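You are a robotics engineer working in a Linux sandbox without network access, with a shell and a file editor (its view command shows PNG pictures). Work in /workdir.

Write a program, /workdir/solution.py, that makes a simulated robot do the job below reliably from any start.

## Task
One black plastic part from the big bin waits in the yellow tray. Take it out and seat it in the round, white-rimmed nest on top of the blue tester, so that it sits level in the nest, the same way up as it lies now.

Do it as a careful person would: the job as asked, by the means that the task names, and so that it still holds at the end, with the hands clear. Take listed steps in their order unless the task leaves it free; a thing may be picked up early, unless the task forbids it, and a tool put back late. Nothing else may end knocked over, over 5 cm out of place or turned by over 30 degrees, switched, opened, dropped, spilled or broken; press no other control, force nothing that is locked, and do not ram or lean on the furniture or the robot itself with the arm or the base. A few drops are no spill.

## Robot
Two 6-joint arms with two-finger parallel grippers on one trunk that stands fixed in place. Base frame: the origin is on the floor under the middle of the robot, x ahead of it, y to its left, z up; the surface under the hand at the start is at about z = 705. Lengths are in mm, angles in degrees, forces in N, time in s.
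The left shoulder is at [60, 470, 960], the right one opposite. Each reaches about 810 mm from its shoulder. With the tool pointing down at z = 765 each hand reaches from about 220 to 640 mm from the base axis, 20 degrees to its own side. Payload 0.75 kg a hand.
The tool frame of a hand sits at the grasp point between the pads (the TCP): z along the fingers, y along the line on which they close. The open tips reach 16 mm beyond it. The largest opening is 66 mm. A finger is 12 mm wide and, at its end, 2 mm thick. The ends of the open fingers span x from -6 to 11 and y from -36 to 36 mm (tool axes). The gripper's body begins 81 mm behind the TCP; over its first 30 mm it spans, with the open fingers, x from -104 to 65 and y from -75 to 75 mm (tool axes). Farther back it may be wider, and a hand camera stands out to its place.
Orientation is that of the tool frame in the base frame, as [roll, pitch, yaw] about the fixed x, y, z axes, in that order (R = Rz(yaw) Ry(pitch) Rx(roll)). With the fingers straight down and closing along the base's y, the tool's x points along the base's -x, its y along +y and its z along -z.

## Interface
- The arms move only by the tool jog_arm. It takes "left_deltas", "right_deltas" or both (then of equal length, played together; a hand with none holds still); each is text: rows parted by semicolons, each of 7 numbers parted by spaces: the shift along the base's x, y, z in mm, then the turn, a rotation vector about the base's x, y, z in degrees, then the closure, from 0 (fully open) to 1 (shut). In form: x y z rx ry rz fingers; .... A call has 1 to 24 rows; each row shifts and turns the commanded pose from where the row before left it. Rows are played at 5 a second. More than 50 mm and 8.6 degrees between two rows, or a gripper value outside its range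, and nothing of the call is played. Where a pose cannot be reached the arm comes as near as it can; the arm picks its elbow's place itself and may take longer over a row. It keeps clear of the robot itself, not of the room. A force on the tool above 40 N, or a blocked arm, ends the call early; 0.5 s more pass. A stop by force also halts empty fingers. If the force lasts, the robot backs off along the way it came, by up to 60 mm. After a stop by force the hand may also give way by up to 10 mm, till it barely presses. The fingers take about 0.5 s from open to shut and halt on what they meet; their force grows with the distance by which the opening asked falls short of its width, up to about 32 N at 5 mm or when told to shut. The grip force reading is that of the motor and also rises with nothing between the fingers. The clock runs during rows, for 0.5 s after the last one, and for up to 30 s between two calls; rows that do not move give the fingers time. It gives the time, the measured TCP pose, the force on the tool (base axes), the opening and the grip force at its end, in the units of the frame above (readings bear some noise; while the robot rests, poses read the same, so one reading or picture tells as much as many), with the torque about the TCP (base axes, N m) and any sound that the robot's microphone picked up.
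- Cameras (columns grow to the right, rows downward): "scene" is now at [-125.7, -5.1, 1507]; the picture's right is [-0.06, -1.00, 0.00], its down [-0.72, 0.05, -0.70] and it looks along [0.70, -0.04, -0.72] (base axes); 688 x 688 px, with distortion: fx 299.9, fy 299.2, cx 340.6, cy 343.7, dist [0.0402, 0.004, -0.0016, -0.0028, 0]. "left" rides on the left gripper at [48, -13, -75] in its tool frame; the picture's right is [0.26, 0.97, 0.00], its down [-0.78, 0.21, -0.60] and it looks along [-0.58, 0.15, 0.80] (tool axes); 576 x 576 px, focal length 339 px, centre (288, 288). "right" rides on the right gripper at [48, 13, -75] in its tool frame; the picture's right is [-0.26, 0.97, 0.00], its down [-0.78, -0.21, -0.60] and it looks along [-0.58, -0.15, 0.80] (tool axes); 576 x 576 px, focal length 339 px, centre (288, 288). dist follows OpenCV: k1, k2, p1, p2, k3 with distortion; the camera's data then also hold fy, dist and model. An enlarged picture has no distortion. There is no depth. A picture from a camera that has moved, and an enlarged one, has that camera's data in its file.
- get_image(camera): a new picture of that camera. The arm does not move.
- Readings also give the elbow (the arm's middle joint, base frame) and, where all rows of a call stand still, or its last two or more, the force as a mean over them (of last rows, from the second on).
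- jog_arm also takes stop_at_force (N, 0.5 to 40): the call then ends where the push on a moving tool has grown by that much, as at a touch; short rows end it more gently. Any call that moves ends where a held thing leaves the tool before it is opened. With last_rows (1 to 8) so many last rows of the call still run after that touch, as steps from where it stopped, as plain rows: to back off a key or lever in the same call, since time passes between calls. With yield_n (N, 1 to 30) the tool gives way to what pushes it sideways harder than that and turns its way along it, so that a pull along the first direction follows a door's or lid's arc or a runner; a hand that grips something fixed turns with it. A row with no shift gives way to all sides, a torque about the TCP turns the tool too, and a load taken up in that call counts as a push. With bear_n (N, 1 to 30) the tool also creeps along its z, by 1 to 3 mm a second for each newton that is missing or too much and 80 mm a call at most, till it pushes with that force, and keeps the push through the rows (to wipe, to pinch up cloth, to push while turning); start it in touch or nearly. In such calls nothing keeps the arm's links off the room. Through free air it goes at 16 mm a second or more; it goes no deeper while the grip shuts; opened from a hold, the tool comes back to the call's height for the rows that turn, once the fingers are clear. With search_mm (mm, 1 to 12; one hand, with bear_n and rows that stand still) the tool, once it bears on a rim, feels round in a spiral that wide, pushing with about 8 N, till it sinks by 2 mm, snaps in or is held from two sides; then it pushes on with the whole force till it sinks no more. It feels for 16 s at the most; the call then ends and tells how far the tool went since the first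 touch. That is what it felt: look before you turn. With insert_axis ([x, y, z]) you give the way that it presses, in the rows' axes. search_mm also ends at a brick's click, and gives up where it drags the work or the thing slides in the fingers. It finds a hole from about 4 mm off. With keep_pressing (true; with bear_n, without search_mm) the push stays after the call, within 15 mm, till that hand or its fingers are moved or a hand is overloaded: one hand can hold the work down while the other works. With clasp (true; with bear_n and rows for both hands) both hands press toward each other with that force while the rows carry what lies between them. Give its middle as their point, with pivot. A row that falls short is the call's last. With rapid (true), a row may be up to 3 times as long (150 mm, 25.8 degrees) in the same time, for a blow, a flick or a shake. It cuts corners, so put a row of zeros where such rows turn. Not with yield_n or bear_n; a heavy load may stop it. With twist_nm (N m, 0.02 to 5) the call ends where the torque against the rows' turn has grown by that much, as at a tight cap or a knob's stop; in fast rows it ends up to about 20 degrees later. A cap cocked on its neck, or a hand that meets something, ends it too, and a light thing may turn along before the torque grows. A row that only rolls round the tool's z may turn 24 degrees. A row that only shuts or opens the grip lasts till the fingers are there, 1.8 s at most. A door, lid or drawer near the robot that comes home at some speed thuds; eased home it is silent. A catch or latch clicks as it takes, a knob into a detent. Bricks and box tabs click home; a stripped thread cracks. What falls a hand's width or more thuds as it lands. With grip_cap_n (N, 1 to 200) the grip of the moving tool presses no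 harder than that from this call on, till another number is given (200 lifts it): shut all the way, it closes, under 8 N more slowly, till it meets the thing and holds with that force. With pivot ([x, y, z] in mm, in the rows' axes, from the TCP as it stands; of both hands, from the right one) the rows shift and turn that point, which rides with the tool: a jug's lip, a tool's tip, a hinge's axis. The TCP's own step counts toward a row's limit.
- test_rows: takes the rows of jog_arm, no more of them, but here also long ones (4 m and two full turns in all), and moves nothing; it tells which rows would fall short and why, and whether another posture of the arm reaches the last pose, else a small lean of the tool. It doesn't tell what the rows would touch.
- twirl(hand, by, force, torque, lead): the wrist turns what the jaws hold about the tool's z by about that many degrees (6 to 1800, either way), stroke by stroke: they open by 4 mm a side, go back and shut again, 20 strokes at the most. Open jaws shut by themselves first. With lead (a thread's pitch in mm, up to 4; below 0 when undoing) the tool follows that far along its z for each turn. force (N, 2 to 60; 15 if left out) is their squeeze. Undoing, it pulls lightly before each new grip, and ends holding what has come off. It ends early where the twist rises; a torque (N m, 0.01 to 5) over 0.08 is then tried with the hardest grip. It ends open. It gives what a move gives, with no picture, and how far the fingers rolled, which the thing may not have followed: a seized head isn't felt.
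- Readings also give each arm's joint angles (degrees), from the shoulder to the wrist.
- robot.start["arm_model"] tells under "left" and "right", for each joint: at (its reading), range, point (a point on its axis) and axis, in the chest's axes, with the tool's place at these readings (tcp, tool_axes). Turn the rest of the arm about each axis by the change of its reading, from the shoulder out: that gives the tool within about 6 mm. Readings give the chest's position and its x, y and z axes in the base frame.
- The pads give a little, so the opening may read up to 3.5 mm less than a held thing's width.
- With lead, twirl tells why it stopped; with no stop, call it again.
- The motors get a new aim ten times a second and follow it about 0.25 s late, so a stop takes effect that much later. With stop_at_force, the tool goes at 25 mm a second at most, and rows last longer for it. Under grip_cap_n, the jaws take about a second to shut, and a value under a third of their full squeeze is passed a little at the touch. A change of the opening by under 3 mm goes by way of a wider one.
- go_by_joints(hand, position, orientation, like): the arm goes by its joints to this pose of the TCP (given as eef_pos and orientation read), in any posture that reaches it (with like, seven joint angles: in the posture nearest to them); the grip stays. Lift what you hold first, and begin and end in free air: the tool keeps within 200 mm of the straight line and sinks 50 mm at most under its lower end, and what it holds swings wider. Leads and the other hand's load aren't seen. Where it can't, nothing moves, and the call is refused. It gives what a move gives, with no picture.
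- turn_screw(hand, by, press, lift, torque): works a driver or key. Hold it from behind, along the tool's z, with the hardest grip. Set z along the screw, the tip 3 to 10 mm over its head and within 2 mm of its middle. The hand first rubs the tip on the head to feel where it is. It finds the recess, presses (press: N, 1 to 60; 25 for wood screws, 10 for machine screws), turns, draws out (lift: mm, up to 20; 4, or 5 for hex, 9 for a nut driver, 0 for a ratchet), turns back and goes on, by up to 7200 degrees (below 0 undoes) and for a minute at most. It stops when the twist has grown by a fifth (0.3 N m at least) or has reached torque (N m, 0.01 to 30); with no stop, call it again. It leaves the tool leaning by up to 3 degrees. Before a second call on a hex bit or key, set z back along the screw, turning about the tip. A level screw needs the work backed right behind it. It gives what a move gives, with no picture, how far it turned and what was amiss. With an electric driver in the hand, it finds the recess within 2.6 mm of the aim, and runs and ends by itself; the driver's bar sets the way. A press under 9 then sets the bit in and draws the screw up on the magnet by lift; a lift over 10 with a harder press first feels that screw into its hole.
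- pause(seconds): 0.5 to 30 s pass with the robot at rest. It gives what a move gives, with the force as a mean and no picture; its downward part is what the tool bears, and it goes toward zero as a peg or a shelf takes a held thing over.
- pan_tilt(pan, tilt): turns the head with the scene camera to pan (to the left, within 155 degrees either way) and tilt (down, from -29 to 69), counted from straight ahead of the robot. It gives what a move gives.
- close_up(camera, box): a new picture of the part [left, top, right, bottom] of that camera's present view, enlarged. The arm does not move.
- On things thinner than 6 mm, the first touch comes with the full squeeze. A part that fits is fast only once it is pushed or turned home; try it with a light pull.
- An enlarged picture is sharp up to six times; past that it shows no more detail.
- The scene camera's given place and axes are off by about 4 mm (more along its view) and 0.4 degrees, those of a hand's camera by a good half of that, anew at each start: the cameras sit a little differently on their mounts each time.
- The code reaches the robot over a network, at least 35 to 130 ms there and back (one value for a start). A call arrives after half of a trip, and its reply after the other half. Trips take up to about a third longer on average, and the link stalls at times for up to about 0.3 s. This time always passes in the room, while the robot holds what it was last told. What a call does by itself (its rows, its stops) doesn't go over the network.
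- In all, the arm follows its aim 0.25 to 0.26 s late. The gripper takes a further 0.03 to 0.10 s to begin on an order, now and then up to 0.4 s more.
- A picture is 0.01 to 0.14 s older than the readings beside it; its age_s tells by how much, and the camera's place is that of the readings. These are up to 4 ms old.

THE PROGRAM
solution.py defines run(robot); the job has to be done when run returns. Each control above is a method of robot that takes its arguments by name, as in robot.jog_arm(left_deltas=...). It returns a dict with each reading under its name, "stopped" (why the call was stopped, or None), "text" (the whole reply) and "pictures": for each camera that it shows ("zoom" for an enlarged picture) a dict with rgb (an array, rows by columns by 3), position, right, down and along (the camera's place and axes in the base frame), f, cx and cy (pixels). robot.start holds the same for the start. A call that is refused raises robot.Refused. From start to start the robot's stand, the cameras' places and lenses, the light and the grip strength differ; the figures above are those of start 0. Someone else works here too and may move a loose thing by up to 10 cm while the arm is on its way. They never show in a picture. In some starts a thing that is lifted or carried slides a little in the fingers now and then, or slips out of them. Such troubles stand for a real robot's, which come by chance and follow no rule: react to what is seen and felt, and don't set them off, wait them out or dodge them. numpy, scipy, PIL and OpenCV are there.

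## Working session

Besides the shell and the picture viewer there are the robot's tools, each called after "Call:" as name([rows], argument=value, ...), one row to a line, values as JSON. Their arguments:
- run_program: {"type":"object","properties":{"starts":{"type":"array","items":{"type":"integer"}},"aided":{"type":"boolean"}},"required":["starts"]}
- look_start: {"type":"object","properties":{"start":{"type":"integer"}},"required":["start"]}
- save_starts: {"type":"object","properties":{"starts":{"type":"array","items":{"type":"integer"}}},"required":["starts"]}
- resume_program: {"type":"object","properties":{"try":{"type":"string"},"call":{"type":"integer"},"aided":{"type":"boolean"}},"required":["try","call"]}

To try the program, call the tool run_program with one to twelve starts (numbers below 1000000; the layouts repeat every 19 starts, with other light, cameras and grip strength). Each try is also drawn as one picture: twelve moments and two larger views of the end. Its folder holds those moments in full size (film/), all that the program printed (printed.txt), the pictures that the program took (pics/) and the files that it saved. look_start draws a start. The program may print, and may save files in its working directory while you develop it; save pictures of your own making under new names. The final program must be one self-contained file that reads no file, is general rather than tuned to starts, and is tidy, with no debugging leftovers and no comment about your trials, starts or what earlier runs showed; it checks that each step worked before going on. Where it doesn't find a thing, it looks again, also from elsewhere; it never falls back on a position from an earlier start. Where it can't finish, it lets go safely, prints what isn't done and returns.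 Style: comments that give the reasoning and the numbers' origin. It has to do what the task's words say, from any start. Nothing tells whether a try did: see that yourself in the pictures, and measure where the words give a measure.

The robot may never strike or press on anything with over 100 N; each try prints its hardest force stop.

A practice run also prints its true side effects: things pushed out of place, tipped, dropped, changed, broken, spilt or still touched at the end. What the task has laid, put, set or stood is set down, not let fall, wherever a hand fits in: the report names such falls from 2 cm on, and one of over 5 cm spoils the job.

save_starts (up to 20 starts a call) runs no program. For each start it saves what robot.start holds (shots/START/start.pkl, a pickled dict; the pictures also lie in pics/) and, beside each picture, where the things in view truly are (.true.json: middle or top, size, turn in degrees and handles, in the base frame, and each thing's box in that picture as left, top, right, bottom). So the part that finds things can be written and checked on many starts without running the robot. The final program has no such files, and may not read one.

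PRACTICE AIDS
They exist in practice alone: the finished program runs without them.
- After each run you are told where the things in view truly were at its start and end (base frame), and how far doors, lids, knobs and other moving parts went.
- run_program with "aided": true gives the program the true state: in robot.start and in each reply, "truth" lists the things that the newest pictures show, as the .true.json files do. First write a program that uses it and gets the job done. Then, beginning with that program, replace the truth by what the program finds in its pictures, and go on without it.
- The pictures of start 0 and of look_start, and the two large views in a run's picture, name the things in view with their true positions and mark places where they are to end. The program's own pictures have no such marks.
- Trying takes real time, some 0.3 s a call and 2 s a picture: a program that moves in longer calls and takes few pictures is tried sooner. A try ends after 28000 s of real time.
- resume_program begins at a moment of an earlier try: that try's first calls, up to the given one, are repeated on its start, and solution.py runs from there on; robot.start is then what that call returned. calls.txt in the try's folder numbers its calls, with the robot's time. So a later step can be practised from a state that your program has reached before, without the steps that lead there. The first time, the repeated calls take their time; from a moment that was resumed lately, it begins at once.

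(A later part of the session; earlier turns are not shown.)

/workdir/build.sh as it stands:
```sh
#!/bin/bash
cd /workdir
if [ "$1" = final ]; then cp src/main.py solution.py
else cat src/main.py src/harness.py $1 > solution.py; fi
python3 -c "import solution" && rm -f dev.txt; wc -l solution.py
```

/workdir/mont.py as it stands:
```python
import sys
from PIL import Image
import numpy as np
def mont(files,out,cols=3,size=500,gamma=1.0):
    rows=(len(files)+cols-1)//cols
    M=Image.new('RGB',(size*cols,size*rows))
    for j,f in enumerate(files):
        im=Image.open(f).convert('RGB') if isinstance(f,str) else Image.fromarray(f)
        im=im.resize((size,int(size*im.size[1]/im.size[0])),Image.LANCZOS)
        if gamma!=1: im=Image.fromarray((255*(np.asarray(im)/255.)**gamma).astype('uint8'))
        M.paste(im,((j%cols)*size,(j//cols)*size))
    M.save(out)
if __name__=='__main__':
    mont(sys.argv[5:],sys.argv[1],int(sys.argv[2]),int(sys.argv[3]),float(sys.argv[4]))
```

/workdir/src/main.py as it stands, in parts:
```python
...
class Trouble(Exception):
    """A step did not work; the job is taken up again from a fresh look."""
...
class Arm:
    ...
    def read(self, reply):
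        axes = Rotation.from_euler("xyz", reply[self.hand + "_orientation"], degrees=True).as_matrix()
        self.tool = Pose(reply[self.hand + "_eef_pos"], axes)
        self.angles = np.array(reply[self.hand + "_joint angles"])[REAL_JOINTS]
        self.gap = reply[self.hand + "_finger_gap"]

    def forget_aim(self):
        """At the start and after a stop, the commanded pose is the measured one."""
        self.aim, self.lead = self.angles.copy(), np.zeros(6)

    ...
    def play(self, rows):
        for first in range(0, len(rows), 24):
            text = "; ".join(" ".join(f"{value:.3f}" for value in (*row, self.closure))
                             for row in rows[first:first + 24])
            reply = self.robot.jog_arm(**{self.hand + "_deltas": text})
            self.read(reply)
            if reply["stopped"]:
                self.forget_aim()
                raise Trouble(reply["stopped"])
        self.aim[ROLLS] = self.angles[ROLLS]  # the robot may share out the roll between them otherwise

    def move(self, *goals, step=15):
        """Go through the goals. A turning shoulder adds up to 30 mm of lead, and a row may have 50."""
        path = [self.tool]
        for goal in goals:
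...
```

```bash
cd /workdir && grep -E "SCEN|PLAN|STOP|Error" runs/021*/dev.txt | cut -c10-150
```

```text
start0/dev.txt:SCENARIO survey [ 355.6 -125.8  698.1] [497.6  67.7 735.7] [ 350.9 -108.6  705. ]
start0/dev.txt:PLAN [315.6 -75.8 698.1] tray [ 350.9 -108.6  705. ] left heading -45 swing 20 lean 18 room 5
start0/dev.txt:SCENARIO survey [ 355.5 -125.7  697.2] [484.5  59.7 745.1] [ 350.8 -108.1  705. ]
start0/dev.txt:PLAN [ 355.5 -125.7  697.2] tray [ 350.8 -108.1  705. ] left heading -54 swing 10 lean 32 room 32
start0/dev.txt:SCENARIO seated True [485.0, 57.0, 768.0] 0
start0/dev.txt:SCENARIO survey [483.4  68.3 746.9] [486.2  60.3 744. ] [ 340. -128.  705.]
start0/dev.txt:PLAN [483.4  68.3 746.9] tray [ 340. -128.  705.] left heading -64 swing -20 lean 18 room 86
start0/dev.txt:SCENARIO seated True [485.0, 57.0, 768.0] 0
start0/dev.txt:SCENARIO seated True [486.0, 53.0, 768.0] 0
start1/dev.txt:SCENARIO survey [293.9 -45.  706.2] [439.2 153.  744.8] [294.5 -41.7 705. ]
start1/dev.txt:PLAN [253.9   5.  706.2] tray [294.5 -41.7 705. ] left heading -57 swing 10 lean 18 room -7
start1/dev.txt:SCENARIO survey [293.7 -45.1 705.9] [435.2 152.4 747. ] [294. -42. 705.]
start1/dev.txt:PLAN [293.7 -45.1 705.9] tray [294. -42. 705.] left heading -46 swing 20 lean 18 room 37
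start1/dev.txt:SCENARIO seated True [433.0, 155.0, 768.0] 0
start1/dev.txt:SCENARIO survey [433.8 152.2 745.4] [434.  152.1 747.3] [291.7 -42.2 705. ]
start1/dev.txt:PLAN [433.8 152.2 745.4] tray [291.7 -42.2 705. ] left heading -60 swing -20 lean 18 room 83
start1/dev.txt:SCENARIO seated True [433.0, 155.0, 768.0] 0
start1/dev.txt:SCENARIO seated True [435.0, 155.0, 768.0] 0
start2/dev.txt:SCENARIO survey [338.  -83.1 691.3] [480.8 106.1 732.3] [332. -60. 705.]
start2/dev.txt:PLAN [298.  -33.1 691.3] tray [332. -60. 705.] left heading -35 swing 30 lean 18 room 8
start2/dev.txt:SCENARIO survey [337.9 -83.1 690.3] [487.  111.9 742.3] [331.  -59.9 705. ]
start2/dev.txt:PLAN [337.9 -83.1 690.3] tray [331.  -59.9 705. ] left heading -43 swing 20 lean 18 room 15
start2/dev.txt:SCENARIO seated True [484.0, 106.0, 768.0] 0
start2/dev.txt:SCENARIO survey [485.9 105.4 747.8] [487.2 111.4 742.8] [346. -92. 705.]
start2/dev.txt:PLAN [485.9 105.4 747.8] tray [346. -92. 705.] left heading -61 swing -20 lean 18 room 85
start2/dev.txt:SCENARIO seated True [484.0, 106.0, 768.0] 0
start2/dev.txt:SCENARIO seated True [484.0, 105.0, 768.0] 0
start3/dev.txt:SCENARIO survey [384.3 -98.6 708. ] [532.8  98.8 750.2] [ 382.3 -102.9  705. ]
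start3/dev.txt:PLAN [344.3 -48.6 708. ] tray [ 382.3 -102.9  705. ] left heading -81 swing -20 lean 18 room -2
start3/dev.txt:SCENARIO survey [384.  -98.9 707.4] [533.3 104.7 747.7] [ 381.  -102.4  705. ]
start3/dev.txt:PLAN [384.  -98.9 707.4] tray [ 381.  -102.4  705. ] left heading -40 swing 20 lean 30 room 34
start3/dev.txt:SCENARIO seated True [535.0, 105.0, 768.0] 0
start3/dev.txt:SCENARIO survey [531.3 108.3 749.2] [538.4 109.7 749.4] [390. -88. 705.]
start3/dev.txt:PLAN [531.3 108.3 749.2] tray [390. -88. 705.] left heading -58 swing -20 lean 18 room 82
start3/dev.txt:SCENARIO seated True [535.0, 105.0, 768.0] 0
start3/dev.txt:SCENARIO seated True [536.0, 102.0, 768.0] 0
```

```bash
cd /workdir && python3 - <<'E'
p='src/main.py';s=open(p).read()
def rep(a,b):
    global s
    assert s.count(a)==1,a
    s=s.replace(a,b)
rep('''            reply = self.robot.jog_arm(**{self.hand + "_deltas": text})
            self.read(reply)
            if reply["stopped"]:
                self.forget_aim()
                raise Trouble(reply["stopped"])
''','''            try:
                reply = self.robot.jog_arm(**{self.hand + "_deltas": text})
                self.read(reply)
                stopped = reply["stopped"]
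            except self.robot.Refused as refusal:
                stopped = f"refused: {refusal}"
            if stopped:
                self.forget_aim()
                raise Trouble(stopped)
''')
open(p,'w').write(s)
E
./build.sh final; awk 'length>120' solution.py; grep -nE "open\(|pickle|truth|import " solution.py; python3 -m pyflakes solution.py 2>&1 | head -5; cp solution.py old/final_v1.py
```

```text
918 solution.py
8:import cv2
9:import numpy as np
10:from scipy.ndimage import gaussian_filter1d
11:from scipy.spatial.transform import Rotation
python3.13: No module named pyflakes
```

Call:
run_program(starts=[1043,5210,17777,40404,91235,123456,250001,333333,480912,612345,777001,905117])

```text
start 1043: the program ran to its end; ended at 61 s after 40 calls; force stops 0; side effects: none; picture: runs/022_start1043/film.png
truly, at the start (base frame, mm): black plastic part middle [340.0, -90.0, 729.0], turned -90.0 degrees; tester nest top [485.0, 105.0, 748.0], turned -90.0 degrees; yellow test button middle [485.0, 185.0, 752.0], slid to -0.0 (shut 0.0, open 4.0); yellow tray middle [340.0, -90.0, 722.0], turned -90.0 degrees; tester air valve middle [488.0, 270.0, 758.0], turned to 0.0 degrees (shut 0.0, open 90.0); parts scale middle [538.0, -370.0, 714.0], turned -90.0 degrees; parts scale tare button middle [452.0, -425.0, 724.0], slid to -0.0 (shut 0.0, open 2.0); green tray middle [540.0, 435.0, 722.0], turned -90.0 degrees
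truly, at the end (base frame, mm): black plastic part middle [484.0, 104.0, 768.0], turned -65.0 degrees; tester nest top [485.0, 105.0, 748.0], turned -90.0 degrees; tester air valve middle [488.0, 270.0, 758.0], turned to 0.0 degrees (shut 0.0, open 90.0); parts scale tare button middle [452.0, -425.0, 724.0], slid to -0.0 (shut 0.0, open 2.0); yellow test button middle [485.0, 185.0, 752.0], slid to -0.0 (shut 0.0, open 4.0); parts scale middle [538.0, -370.0, 714.0], turned -90.0 degrees; green tray middle [540.0, 435.0, 722.0], turned -90.0 degrees; black plastic part middle [502.0, -548.0, 729.0], turned -70.0 degrees; yellow tray middle [340.0, -90.0, 722.0], turned -90.0 degrees; black plastic part middle [500.0, -640.0, 729.0], turned -20.0 degrees; blue tray middle [540.0, -595.0, 722.0], turned -90.0 degrees
truly, parts that move: yellow test button slides from 0 (shut) to 4 (open) mm: -0 at the start, -0 to -0 on the way, -0 at the end; tester air valve turns from 0 (shut) to 90 (open) degrees: 0 at the start, 0 to 0 on the way, 0 at the end; parts scale tare button slides from 0 (shut) to 2 (open) mm: -0 at the start, -0 to -0 on the way, -0 at the end
Done: the part sits level in the nest.

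start 5210: the program ran to its end; ended at 63 s after 40 calls; force stops 0; side effects: none; picture: runs/022_start5210/film.png
truly, at the start (base frame, mm): black plastic part middle [340.0, -140.0, 729.0], turned -90.0 degrees; tester nest top [485.0, 55.0, 748.0], turned -90.0 degrees; yellow test button middle [485.0, 135.0, 752.0], slid to -0.0 (shut 0.0, open 4.0); tester air valve middle [488.0, 220.0, 758.0], turned to 0.0 degrees (shut 0.0, open 90.0); yellow tray middle [340.0, -140.0, 722.0], turned -90.0 degrees; parts scale tare button middle [452.0, -475.0, 724.0], slid to -0.0 (shut 0.0, open 2.0); parts scale middle [538.0, -420.0, 714.0], turned -90.0 degrees; green tray middle [540.0, 385.0, 722.0], turned -90.0 degrees; black plastic part middle [502.0, -598.0, 729.0], turned -70.0 degrees
truly, at the end (base frame, mm): black plastic part middle [485.0, 56.0, 768.0], turned -68.0 degrees; tester nest top [485.0, 55.0, 748.0], turned -90.0 degrees; tester air valve middle [488.0, 220.0, 758.0], turned to 0.0 degrees (shut 0.0, open 90.0); yellow tray middle [340.0, -140.0, 722.0], turned -90.0 degrees; parts scale middle [538.0, -420.0, 714.0], turned -90.0 degrees; green tray middle [540.0, 385.0, 722.0], turned -90.0 degrees; yellow test button middle [485.0, 135.0, 752.0], slid to -0.0 (shut 0.0, open 4.0); black plastic part middle [502.0, -598.0, 729.0], turned -70.0 degrees; black plastic part middle [576.0, -600.0, 729.0], turned 30.0 degrees
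truly, parts that move: yellow test button slides from 0 (shut) to 4 (open) mm: -0 at the start, -0 to -0 on the way, -0 at the end; tester air valve turns from 0 (shut) to 90 (open) degrees: 0 at the start, 0 to 0 on the way, 0 at the end; parts scale tare button slides from 0 (shut) to 2 (open) mm: -0 at the start, -0 to -0 on the way, -0 at the end
Done: the part sits level in the nest.

start 17777: the program ran to its end; ended at 57 s after 38 calls; force stops 0; side effects: none; picture: runs/022_start17777/film.png
truly, at the start (base frame, mm): black plastic part middle [290.0, -40.0, 729.0], turned -90.0 degrees; tester nest top [435.0, 155.0, 748.0], turned -90.0 degrees; yellow tray middle [290.0, -40.0, 722.0], turned -90.0 degrees; yellow test button middle [435.0, 235.0, 752.0], slid to -0.0 (shut 0.0, open 4.0); tester air valve middle [438.0, 320.0, 758.0], turned to 0.0 degrees (shut 0.0, open 90.0); parts scale middle [488.0, -320.0, 714.0], turned -90.0 degrees; parts scale tare button middle [402.0, -375.0, 724.0], slid to -0.0 (shut 0.0, open 2.0); black plastic part middle [452.0, -498.0, 729.0], turned -70.0 degrees
truly, at the end (base frame, mm): black plastic part middle [434.0, 157.0, 768.0], turned -66.0 degrees; tester nest top [435.0, 155.0, 748.0], turned -90.0 degrees; tester air valve middle [438.0, 320.0, 758.0], turned to 0.0 degrees (shut 0.0, open 90.0); parts scale tare button middle [402.0, -375.0, 724.0], slid to -0.0 (shut 0.0, open 2.0); yellow test button middle [435.0, 235.0, 752.0], slid to -0.0 (shut 0.0, open 4.0); black plastic part middle [452.0, -498.0, 729.0], turned -70.0 degrees; parts scale middle [488.0, -320.0, 714.0], turned -90.0 degrees; green tray middle [490.0, 485.0, 722.0], turned -90.0 degrees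; black plastic part middle [526.0, -500.0, 729.0], turned 30.0 degrees; black plastic part middle [450.0, -590.0, 729.0], turned -20.0 degrees; blue tray middle [490.0, -545.0, 722.0], turned -90.0 degrees; cracked plastic part middle [525.0, -588.0, 729.0], turned -20.0 degrees; yellow tray middle [290.0, -40.0, 722.0], turned -90.0 degrees
truly, parts that move: yellow test button slides from 0 (shut) to 4 (open) mm: -0 at the start, -0 to -0 on the way, -0 at the end; tester air valve turns from 0 (shut) to 90 (open) degrees: 0 at the start, 0 to 0 on the way, 0 at the end; parts scale tare button slides from 0 (shut) to 2 (open) mm: -0 at the start, -0 to -0 on the way, -0 at the end
Done: the part sits level in the nest.

start 40404: the program ran to its end; ended at 63 s after 40 calls; force stops 0; side effects: none; picture: runs/022_start40404/film.png
truly, at the start (base frame, mm): black plastic part middle [340.0, -90.0, 729.0], turned -90.0 degrees; tester nest top [485.0, 105.0, 748.0], turned -90.0 degrees; yellow tray middle [340.0, -90.0, 722.0], turned -90.0 degrees; yellow test button middle [485.0, 185.0, 752.0], slid to -0.0 (shut 0.0, open 4.0); tester air valve middle [488.0, 270.0, 758.0], turned to 0.0 degrees (shut 0.0, open 90.0); parts scale middle [538.0, -370.0, 714.0], turned -90.0 degrees; parts scale tare button middle [452.0, -425.0, 724.0], slid to -0.0 (shut 0.0, open 2.0)
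truly, at the end (base frame, mm): black plastic part middle [483.0, 107.0, 768.0], turned -67.0 degrees; tester nest top [485.0, 105.0, 748.0], turned -90.0 degrees; parts scale tare button middle [452.0, -425.0, 724.0], slid to -0.0 (shut 0.0, open 2.0); tester air valve middle [488.0, 270.0, 758.0], turned to 0.0 degrees (shut 0.0, open 90.0); yellow test button middle [485.0, 185.0, 752.0], slid to -0.0 (shut 0.0, open 4.0); parts scale middle [538.0, -370.0, 714.0], turned -90.0 degrees; black plastic part middle [502.0, -548.0, 729.0], turned -70.0 degrees; green tray middle [540.0, 435.0, 722.0], turned -90.0 degrees; yellow tray middle [340.0, -90.0, 722.0], turned -90.0 degrees; black plastic part middle [576.0, -550.0, 729.0], turned 30.0 degrees; black plastic part middle [500.0, -640.0, 729.0], turned -20.0 degrees; blue tray middle [540.0, -595.0, 722.0], turned -90.0 degrees
truly, parts that move: yellow test button slides from 0 (shut) to 4 (open) mm: -0 at the start, -0 to -0 on the way, -0 at the end; tester air valve turns from 0 (shut) to 90 (open) degrees: 0 at the start, 0 to 0 on the way, 0 at the end; parts scale tare button slides from 0 (shut) to 2 (open) mm: -0 at the start, -0 to -0 on the way, -0 at the end
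Done: the part sits level in the nest.

start 91235: the program ran to its end; ended at 60 s after 38 calls; force stops 0; side effects: none; picture: runs/022_start91235/film.png
truly, at the start (base frame, mm): black plastic part middle [390.0, -90.0, 729.0], turned -90.0 degrees; tester nest top [535.0, 105.0, 748.0], turned -90.0 degrees; yellow tray middle [390.0, -90.0, 722.0], turned -90.0 degrees; yellow test button middle [535.0, 185.0, 752.0], slid to -0.0 (shut 0.0, open 4.0); tester air valve middle [538.0, 270.0, 758.0], turned to 0.0 degrees (shut 0.0, open 90.0); parts scale tare button middle [502.0, -425.0, 724.0], slid to -0.0 (shut 0.0, open 2.0); parts scale middle [588.0, -370.0, 714.0], turned -90.0 degrees; green tray middle [590.0, 435.0, 722.0], turned -90.0 degrees
truly, at the end (base frame, mm): black plastic part middle [533.0, 106.0, 768.0], turned -68.0 degrees; tester nest top [535.0, 105.0, 748.0], turned -90.0 degrees; parts scale tare button middle [502.0, -425.0, 724.0], slid to -0.0 (shut 0.0, open 2.0); tester air valve middle [538.0, 270.0, 758.0], turned to 0.0 degrees (shut 0.0, open 90.0); yellow test button middle [535.0, 185.0, 752.0], slid to -0.0 (shut 0.0, open 4.0); yellow tray middle [390.0, -90.0, 722.0], turned -90.0 degrees; parts scale middle [588.0, -370.0, 714.0], turned -90.0 degrees; green tray middle [590.0, 435.0, 722.0], turned -90.0 degrees
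truly, parts that move: yellow test button slides from 0 (shut) to 4 (open) mm: -0 at the start, -0 to -0 on the way, -0 at the end; tester air valve turns from 0 (shut) to 90 (open) degrees: 0 at the start, 0 to 0 on the way, 0 at the end; parts scale tare button slides from 0 (shut) to 2 (open) mm: -0 at the start, -0 to -0 on the way, -0 at the end
Done: the part sits level in the nest.

start 123456: the program ran to its end; ended at 62 s after 40 calls; force stops 0; side effects: none; picture: runs/022_start123456/film.png
truly, at the start (base frame, mm): black plastic part middle [340.0, -90.0, 729.0], turned -90.0 degrees; tester nest top [485.0, 105.0, 748.0], turned -90.0 degrees; yellow tray middle [340.0, -90.0, 722.0], turned -90.0 degrees; yellow test button middle [485.0, 185.0, 752.0], slid to -0.0 (shut 0.0, open 4.0); tester air valve middle [488.0, 270.0, 758.0], turned to 0.0 degrees (shut 0.0, open 90.0); parts scale tare button middle [452.0, -425.0, 724.0], slid to -0.0 (shut 0.0, open 2.0); parts scale middle [538.0, -370.0, 714.0], turned -90.0 degrees
truly, at the end (base frame, mm): black plastic part middle [483.0, 107.0, 768.0], turned -68.0 degrees; tester nest top [485.0, 105.0, 748.0], turned -90.0 degrees; parts scale tare button middle [452.0, -425.0, 724.0], slid to -0.0 (shut 0.0, open 2.0); tester air valve middle [488.0, 270.0, 758.0], turned to 0.0 degrees (shut 0.0, open 90.0); yellow test button middle [485.0, 185.0, 752.0], slid to -0.0 (shut 0.0, open 4.0); parts scale middle [538.0, -370.0, 714.0], turned -90.0 degrees; green tray middle [540.0, 435.0, 722.0], turned -90.0 degrees; black plastic part middle [502.0, -548.0, 729.0], turned -70.0 degrees; yellow tray middle [340.0, -90.0, 722.0], turned -90.0 degrees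; black plastic part middle [576.0, -550.0, 729.0], turned 30.0 degrees; black plastic part middle [500.0, -640.0, 729.0], turned -20.0 degrees; blue tray middle [540.0, -595.0, 722.0], turned -90.0 degrees
truly, parts that move: yellow test button slides from 0 (shut) to 4 (open) mm: -0 at the start, -0 to -0 on the way, -0 at the end; tester air valve turns from 0 (shut) to 90 (open) degrees: 0 at the start, 0 to 0 on the way, 0 at the end; parts scale tare button slides from 0 (shut) to 2 (open) mm: -0 at the start, -0 to -0 on the way, -0 at the end
Done: the part sits level in the nest.

start 250001: the program ran to its end; ended at 64 s after 39 calls; force stops 0; side effects: none; picture: runs/022_start250001/film.png
truly, at the start (base frame, mm): black plastic part middle [390.0, -90.0, 729.0], turned -90.0 degrees; tester nest top [535.0, 105.0, 748.0], turned -90.0 degrees; yellow test button middle [535.0, 185.0, 752.0], slid to -0.0 (shut 0.0, open 4.0); yellow tray middle [390.0, -90.0, 722.0], turned -90.0 degrees; tester air valve middle [538.0, 270.0, 758.0], turned to 0.0 degrees (shut 0.0, open 90.0); parts scale tare button middle [502.0, -425.0, 724.0], slid to -0.0 (shut 0.0, open 2.0); parts scale middle [588.0, -370.0, 714.0], turned -90.0 degrees; green tray middle [590.0, 435.0, 722.0], turned -90.0 degrees
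truly, at the end (base frame, mm): black plastic part middle [535.0, 107.0, 768.0], turned -71.0 degrees; tester nest top [535.0, 105.0, 748.0], turned -90.0 degrees; parts scale tare button middle [502.0, -425.0, 724.0], slid to -0.0 (shut 0.0, open 2.0); tester air valve middle [538.0, 270.0, 758.0], turned to 0.0 degrees (shut 0.0, open 90.0); yellow test button middle [535.0, 185.0, 752.0], slid to -0.0 (shut 0.0, open 4.0); yellow tray middle [390.0, -90.0, 722.0], turned -90.0 degrees; parts scale middle [588.0, -370.0, 714.0], turned -90.0 degrees; green tray middle [590.0, 435.0, 722.0], turned -90.0 degrees
truly, parts that move: yellow test button slides from 0 (shut) to 4 (open) mm: -0 at the start, -0 to -0 on the way, -0 at the end; tester air valve turns from 0 (shut) to 90 (open) degrees: 0 at the start, 0 to 0 on the way, 0 at the end; parts scale tare button slides from 0 (shut) to 2 (open) mm: -0 at the start, -0 to -0 on the way, -0 at the end
Done: the part sits level in the nest.

start 333333: the program ran to its end; ended at 64 s after 43 calls; force stops 0; side effects: none; picture: runs/022_start333333/film.png
truly, at the start (base frame, mm): black plastic part middle [390.0, -90.0, 729.0], turned -90.0 degrees; tester nest top [535.0, 105.0, 748.0], turned -90.0 degrees; yellow test button middle [535.0, 185.0, 752.0], slid to -0.0 (shut 0.0, open 4.0); yellow tray middle [390.0, -90.0, 722.0], turned -90.0 degrees; tester air valve middle [538.0, 270.0, 758.0], turned to 0.0 degrees (shut 0.0, open 90.0)
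truly, at the end (base frame, mm): black plastic part middle [534.0, 105.0, 768.0], turned -67.0 degrees; tester nest top [535.0, 105.0, 748.0], turned -90.0 degrees; parts scale tare button middle [502.0, -425.0, 724.0], slid to -0.0 (shut 0.0, open 2.0); tester air valve middle [538.0, 270.0, 758.0], turned to 0.0 degrees (shut 0.0, open 90.0); yellow test button middle [535.0, 185.0, 752.0], slid to -0.0 (shut 0.0, open 4.0); yellow tray middle [390.0, -90.0, 722.0], turned -90.0 degrees; parts scale middle [588.0, -370.0, 714.0], turned -90.0 degrees; black plastic part middle [552.0, -548.0, 729.0], turned -70.0 degrees; green tray middle [590.0, 435.0, 722.0], turned -90.0 degrees
truly, parts that move: yellow test button slides from 0 (shut) to 4 (open) mm: -0 at the start, -0 to -0 on the way, -0 at the end; tester air valve turns from 0 (shut) to 90 (open) degrees: 0 at the start, 0 to 0 on the way, 0 at the end; parts scale tare button slides from 0 (shut) to 2 (open) mm: -0 at the start, -0 to -0 on the way, -0 at the end
Done: the part sits level in the nest.

start 480912: the program ran to its end; ended at 62 s after 40 calls; force stops 0; side effects: none; picture: runs/022_start480912/film.png
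truly, at the start (base frame, mm): black plastic part middle [390.0, -90.0, 729.0], turned -90.0 degrees; tester nest top [535.0, 105.0, 748.0], turned -90.0 degrees; yellow test button middle [535.0, 185.0, 752.0], slid to -0.0 (shut 0.0, open 4.0); tester air valve middle [538.0, 270.0, 758.0], turned to 0.0 degrees (shut 0.0, open 90.0); yellow tray middle [390.0, -90.0, 722.0], turned -90.0 degrees; green tray middle [590.0, 435.0, 722.0], turned -90.0 degrees
truly, at the end (base frame, mm): black plastic part middle [535.0, 104.0, 768.0], turned -68.0 degrees; tester nest top [535.0, 105.0, 748.0], turned -90.0 degrees; parts scale tare button middle [502.0, -425.0, 724.0], slid to -0.0 (shut 0.0, open 2.0); tester air valve middle [538.0, 270.0, 758.0], turned to 0.0 degrees (shut 0.0, open 90.0); yellow test button middle [535.0, 185.0, 752.0], slid to -0.0 (shut 0.0, open 4.0); yellow tray middle [390.0, -90.0, 722.0], turned -90.0 degrees; parts scale middle [588.0, -370.0, 714.0], turned -90.0 degrees; green tray middle [590.0, 435.0, 722.0], turned -90.0 degrees
truly, parts that move: yellow test button slides from 0 (shut) to 4 (open) mm: -0 at the start, -0 to -0 on the way, -0 at the end; tester air valve turns from 0 (shut) to 90 (open) degrees: 0 at the start, 0 to 0 on the way, 0 at the end; parts scale tare button slides from 0 (shut) to 2 (open) mm: -0 at the start, -0 to -0 on the way, -0 at the end
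Done: the part sits level in the nest.

start 612345: the program ran to its end; ended at 68 s after 46 calls; force stops 0; side effects: none; picture: runs/022_start612345/film.png
truly, at the start (base frame, mm): black plastic part middle [340.0, -90.0, 729.0], turned -90.0 degrees; tester nest top [485.0, 105.0, 748.0], turned -90.0 degrees; yellow test button middle [485.0, 185.0, 752.0], slid to -0.0 (shut 0.0, open 4.0); yellow tray middle [340.0, -90.0, 722.0], turned -90.0 degrees; tester air valve middle [488.0, 270.0, 758.0], turned to 0.0 degrees (shut 0.0, open 90.0); parts scale tare button middle [452.0, -425.0, 724.0], slid to -0.0 (shut 0.0, open 2.0)
truly, at the end (base frame, mm): black plastic part middle [485.0, 106.0, 768.0], turned -70.0 degrees; tester nest top [485.0, 105.0, 748.0], turned -90.0 degrees; parts scale tare button middle [452.0, -425.0, 724.0], slid to -0.0 (shut 0.0, open 2.0); tester air valve middle [488.0, 270.0, 758.0], turned to 0.0 degrees (shut 0.0, open 90.0); yellow test button middle [485.0, 185.0, 752.0], slid to -0.0 (shut 0.0, open 4.0); parts scale middle [538.0, -370.0, 714.0], turned -90.0 degrees; green tray middle [540.0, 435.0, 722.0], turned -90.0 degrees; black plastic part middle [502.0, -548.0, 729.0], turned -70.0 degrees; yellow tray middle [340.0, -90.0, 722.0], turned -90.0 degrees; black plastic part middle [576.0, -550.0, 729.0], turned 30.0 degrees; black plastic part middle [500.0, -640.0, 729.0], turned -20.0 degrees; blue tray middle [540.0, -595.0, 722.0], turned -90.0 degrees
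truly, parts that move: yellow test button slides from 0 (shut) to 4 (open) mm: -0 at the start, -0 to -0 on the way, -0 at the end; tester air valve turns from 0 (shut) to 90 (open) degrees: 0 at the start, 0 to 0 on the way, 0 at the end; parts scale tare button slides from 0 (shut) to 2 (open) mm: -0 at the start, -0 to -0 on the way, -0 at the end
Done: the part sits level in the nest.

start 777001: the program ran to its end; ended at 62 s after 40 calls; force stops 0; side effects: none; picture: runs/022_start777001/film.png
truly, at the start (base frame, mm): black plastic part middle [340.0, -90.0, 729.0], turned -90.0 degrees; tester nest top [485.0, 105.0, 748.0], turned -90.0 degrees; yellow tray middle [340.0, -90.0, 722.0], turned -90.0 degrees; yellow test button middle [485.0, 185.0, 752.0], slid to -0.0 (shut 0.0, open 4.0); tester air valve middle [488.0, 270.0, 758.0], turned to 0.0 degrees (shut 0.0, open 90.0); parts scale middle [538.0, -370.0, 714.0], turned -90.0 degrees; parts scale tare button middle [452.0, -425.0, 724.0], slid to -0.0 (shut 0.0, open 2.0); green tray middle [540.0, 435.0, 722.0], turned -90.0 degrees
truly, at the end (base frame, mm): black plastic part middle [484.0, 106.0, 768.0], turned -64.0 degrees; tester nest top [485.0, 105.0, 748.0], turned -90.0 degrees; parts scale tare button middle [452.0, -425.0, 724.0], slid to -0.0 (shut 0.0, open 2.0); tester air valve middle [488.0, 270.0, 758.0], turned to 0.0 degrees (shut 0.0, open 90.0); yellow test button middle [485.0, 185.0, 752.0], slid to -0.0 (shut 0.0, open 4.0); parts scale middle [538.0, -370.0, 714.0], turned -90.0 degrees; black plastic part middle [502.0, -548.0, 729.0], turned -70.0 degrees; green tray middle [540.0, 435.0, 722.0], turned -90.0 degrees;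 yellow tray middle [340.0, -90.0, 722.0], turned -90.0 degrees; black plastic part middle [576.0, -550.0, 729.0], turned 30.0 degrees; black plastic part middle [500.0, -640.0, 729.0], turned -20.0 degrees; blue tray middle [540.0, -595.0, 722.0], turned -90.0 degrees
truly, parts that move: yellow test button slides from 0 (shut) to 4 (open) mm: -0 at the start, -0 to -0 on the way, -0 at the end; tester air valve turns from 0 (shut) to 90 (open) degrees: 0 at the start, 0 to 0 on the way, 0 at the end; parts scale tare button slides from 0 (shut) to 2 (open) mm: -0 at the start, -0 to -0 on the way, -0 at the end
Done: the part sits level in the nest.

start 905117: the program ran to its end; ended at 64 s after 42 calls; force stops 0; side effects: none; picture: runs/022_start905117/film.png
truly, at the start (base frame, mm): black plastic part middle [390.0, -90.0, 729.0], turned -90.0 degrees; tester nest top [535.0, 105.0, 748.0], turned -90.0 degrees; yellow test button middle [535.0, 185.0, 752.0], slid to -0.0 (shut 0.0, open 4.0); tester air valve middle [538.0, 270.0, 758.0], turned to 0.0 degrees (shut 0.0, open 90.0); yellow tray middle [390.0, -90.0, 722.0], turned -90.0 degrees
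truly, at the end (base frame, mm): black plastic part middle [534.0, 105.0, 768.0], turned -64.0 degrees; tester nest top [535.0, 105.0, 748.0], turned -90.0 degrees; parts scale tare button middle [502.0, -425.0, 724.0], slid to -0.0 (shut 0.0, open 2.0); tester air valve middle [538.0, 270.0, 758.0], turned to 0.0 degrees (shut 0.0, open 90.0); yellow test button middle [535.0, 185.0, 752.0], slid to -0.0 (shut 0.0, open 4.0); yellow tray middle [390.0, -90.0, 722.0], turned -90.0 degrees; parts scale middle [588.0, -370.0, 714.0], turned -90.0 degrees; black plastic part middle [552.0, -548.0, 729.0], turned -70.0 degrees; green tray middle [590.0, 435.0, 722.0], turned -90.0 degrees
truly, parts that move: yellow test button slides from 0 (shut) to 4 (open) mm: -0 at the start, -0 to -0 on the way, -0 at the end; tester air valve turns from 0 (shut) to 90 (open) degrees: 0 at the start, 0 to 0 on the way, 0 at the end; parts scale tare button slides from 0 (shut) to 2 (open) mm: -0 at the start, -0 to -0 on the way, -0 at the end
Done: the part sits level in the nest.
```

```bash
cd /workdir && cmp solution.py old/final_v1.py && cmp solution.py src/main.py && echo "final build in place" && cat runs/022*/printed.txt | sort | uniq -c
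```

```text
final build in place
     12 Done: the part sits level in the nest.
```

View /workdir/runs/022_start905117/film.png

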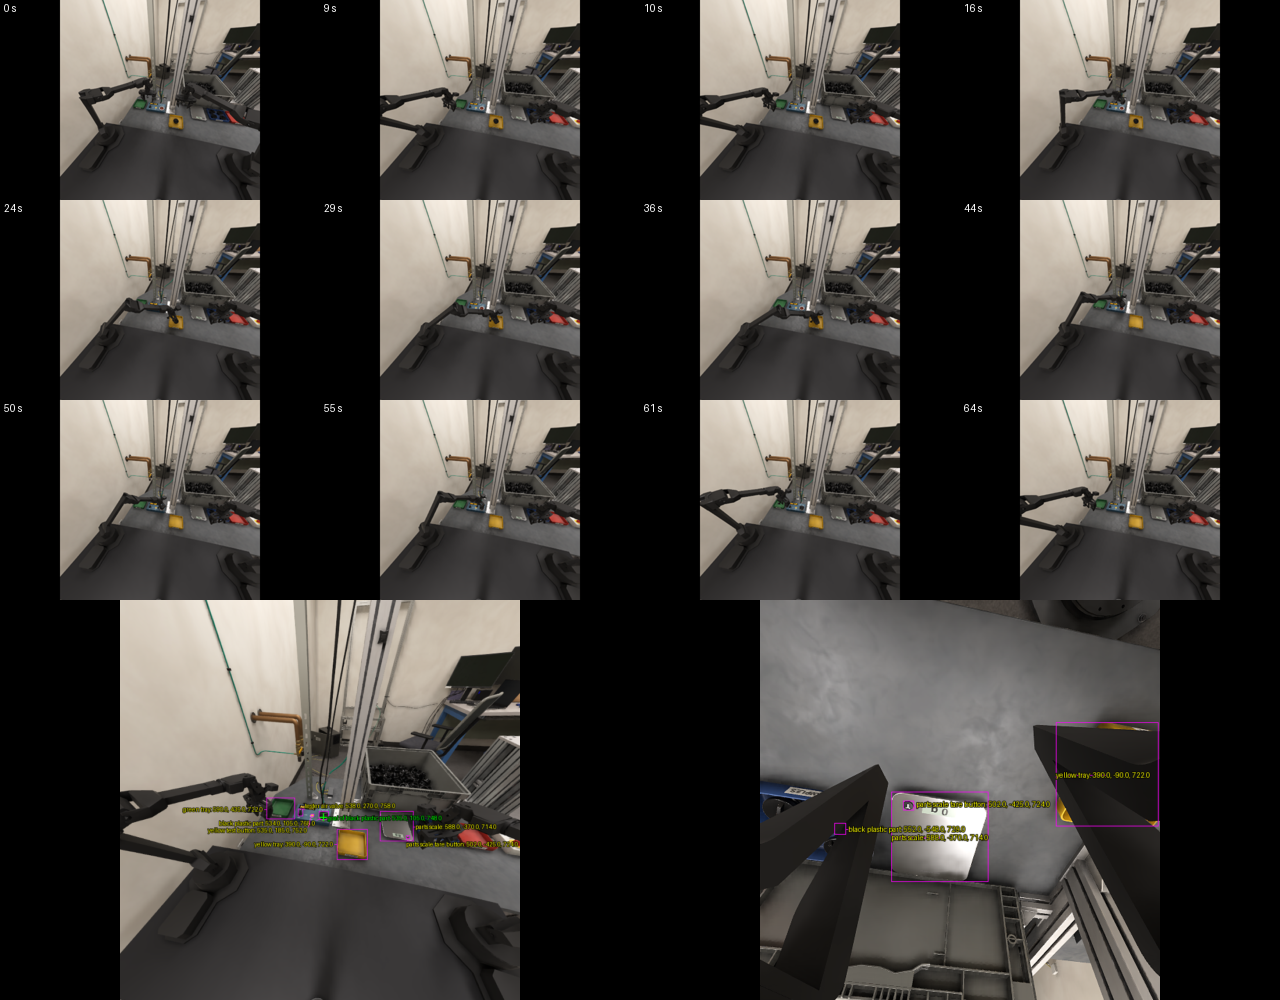

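```bash
cd /workdir && python3 mont.py pics/m.png 4 330 0.8 $(for d in runs/022*; do ls $d/pics/*_left.png | tail -1; done)
```

```text
(no output)
```

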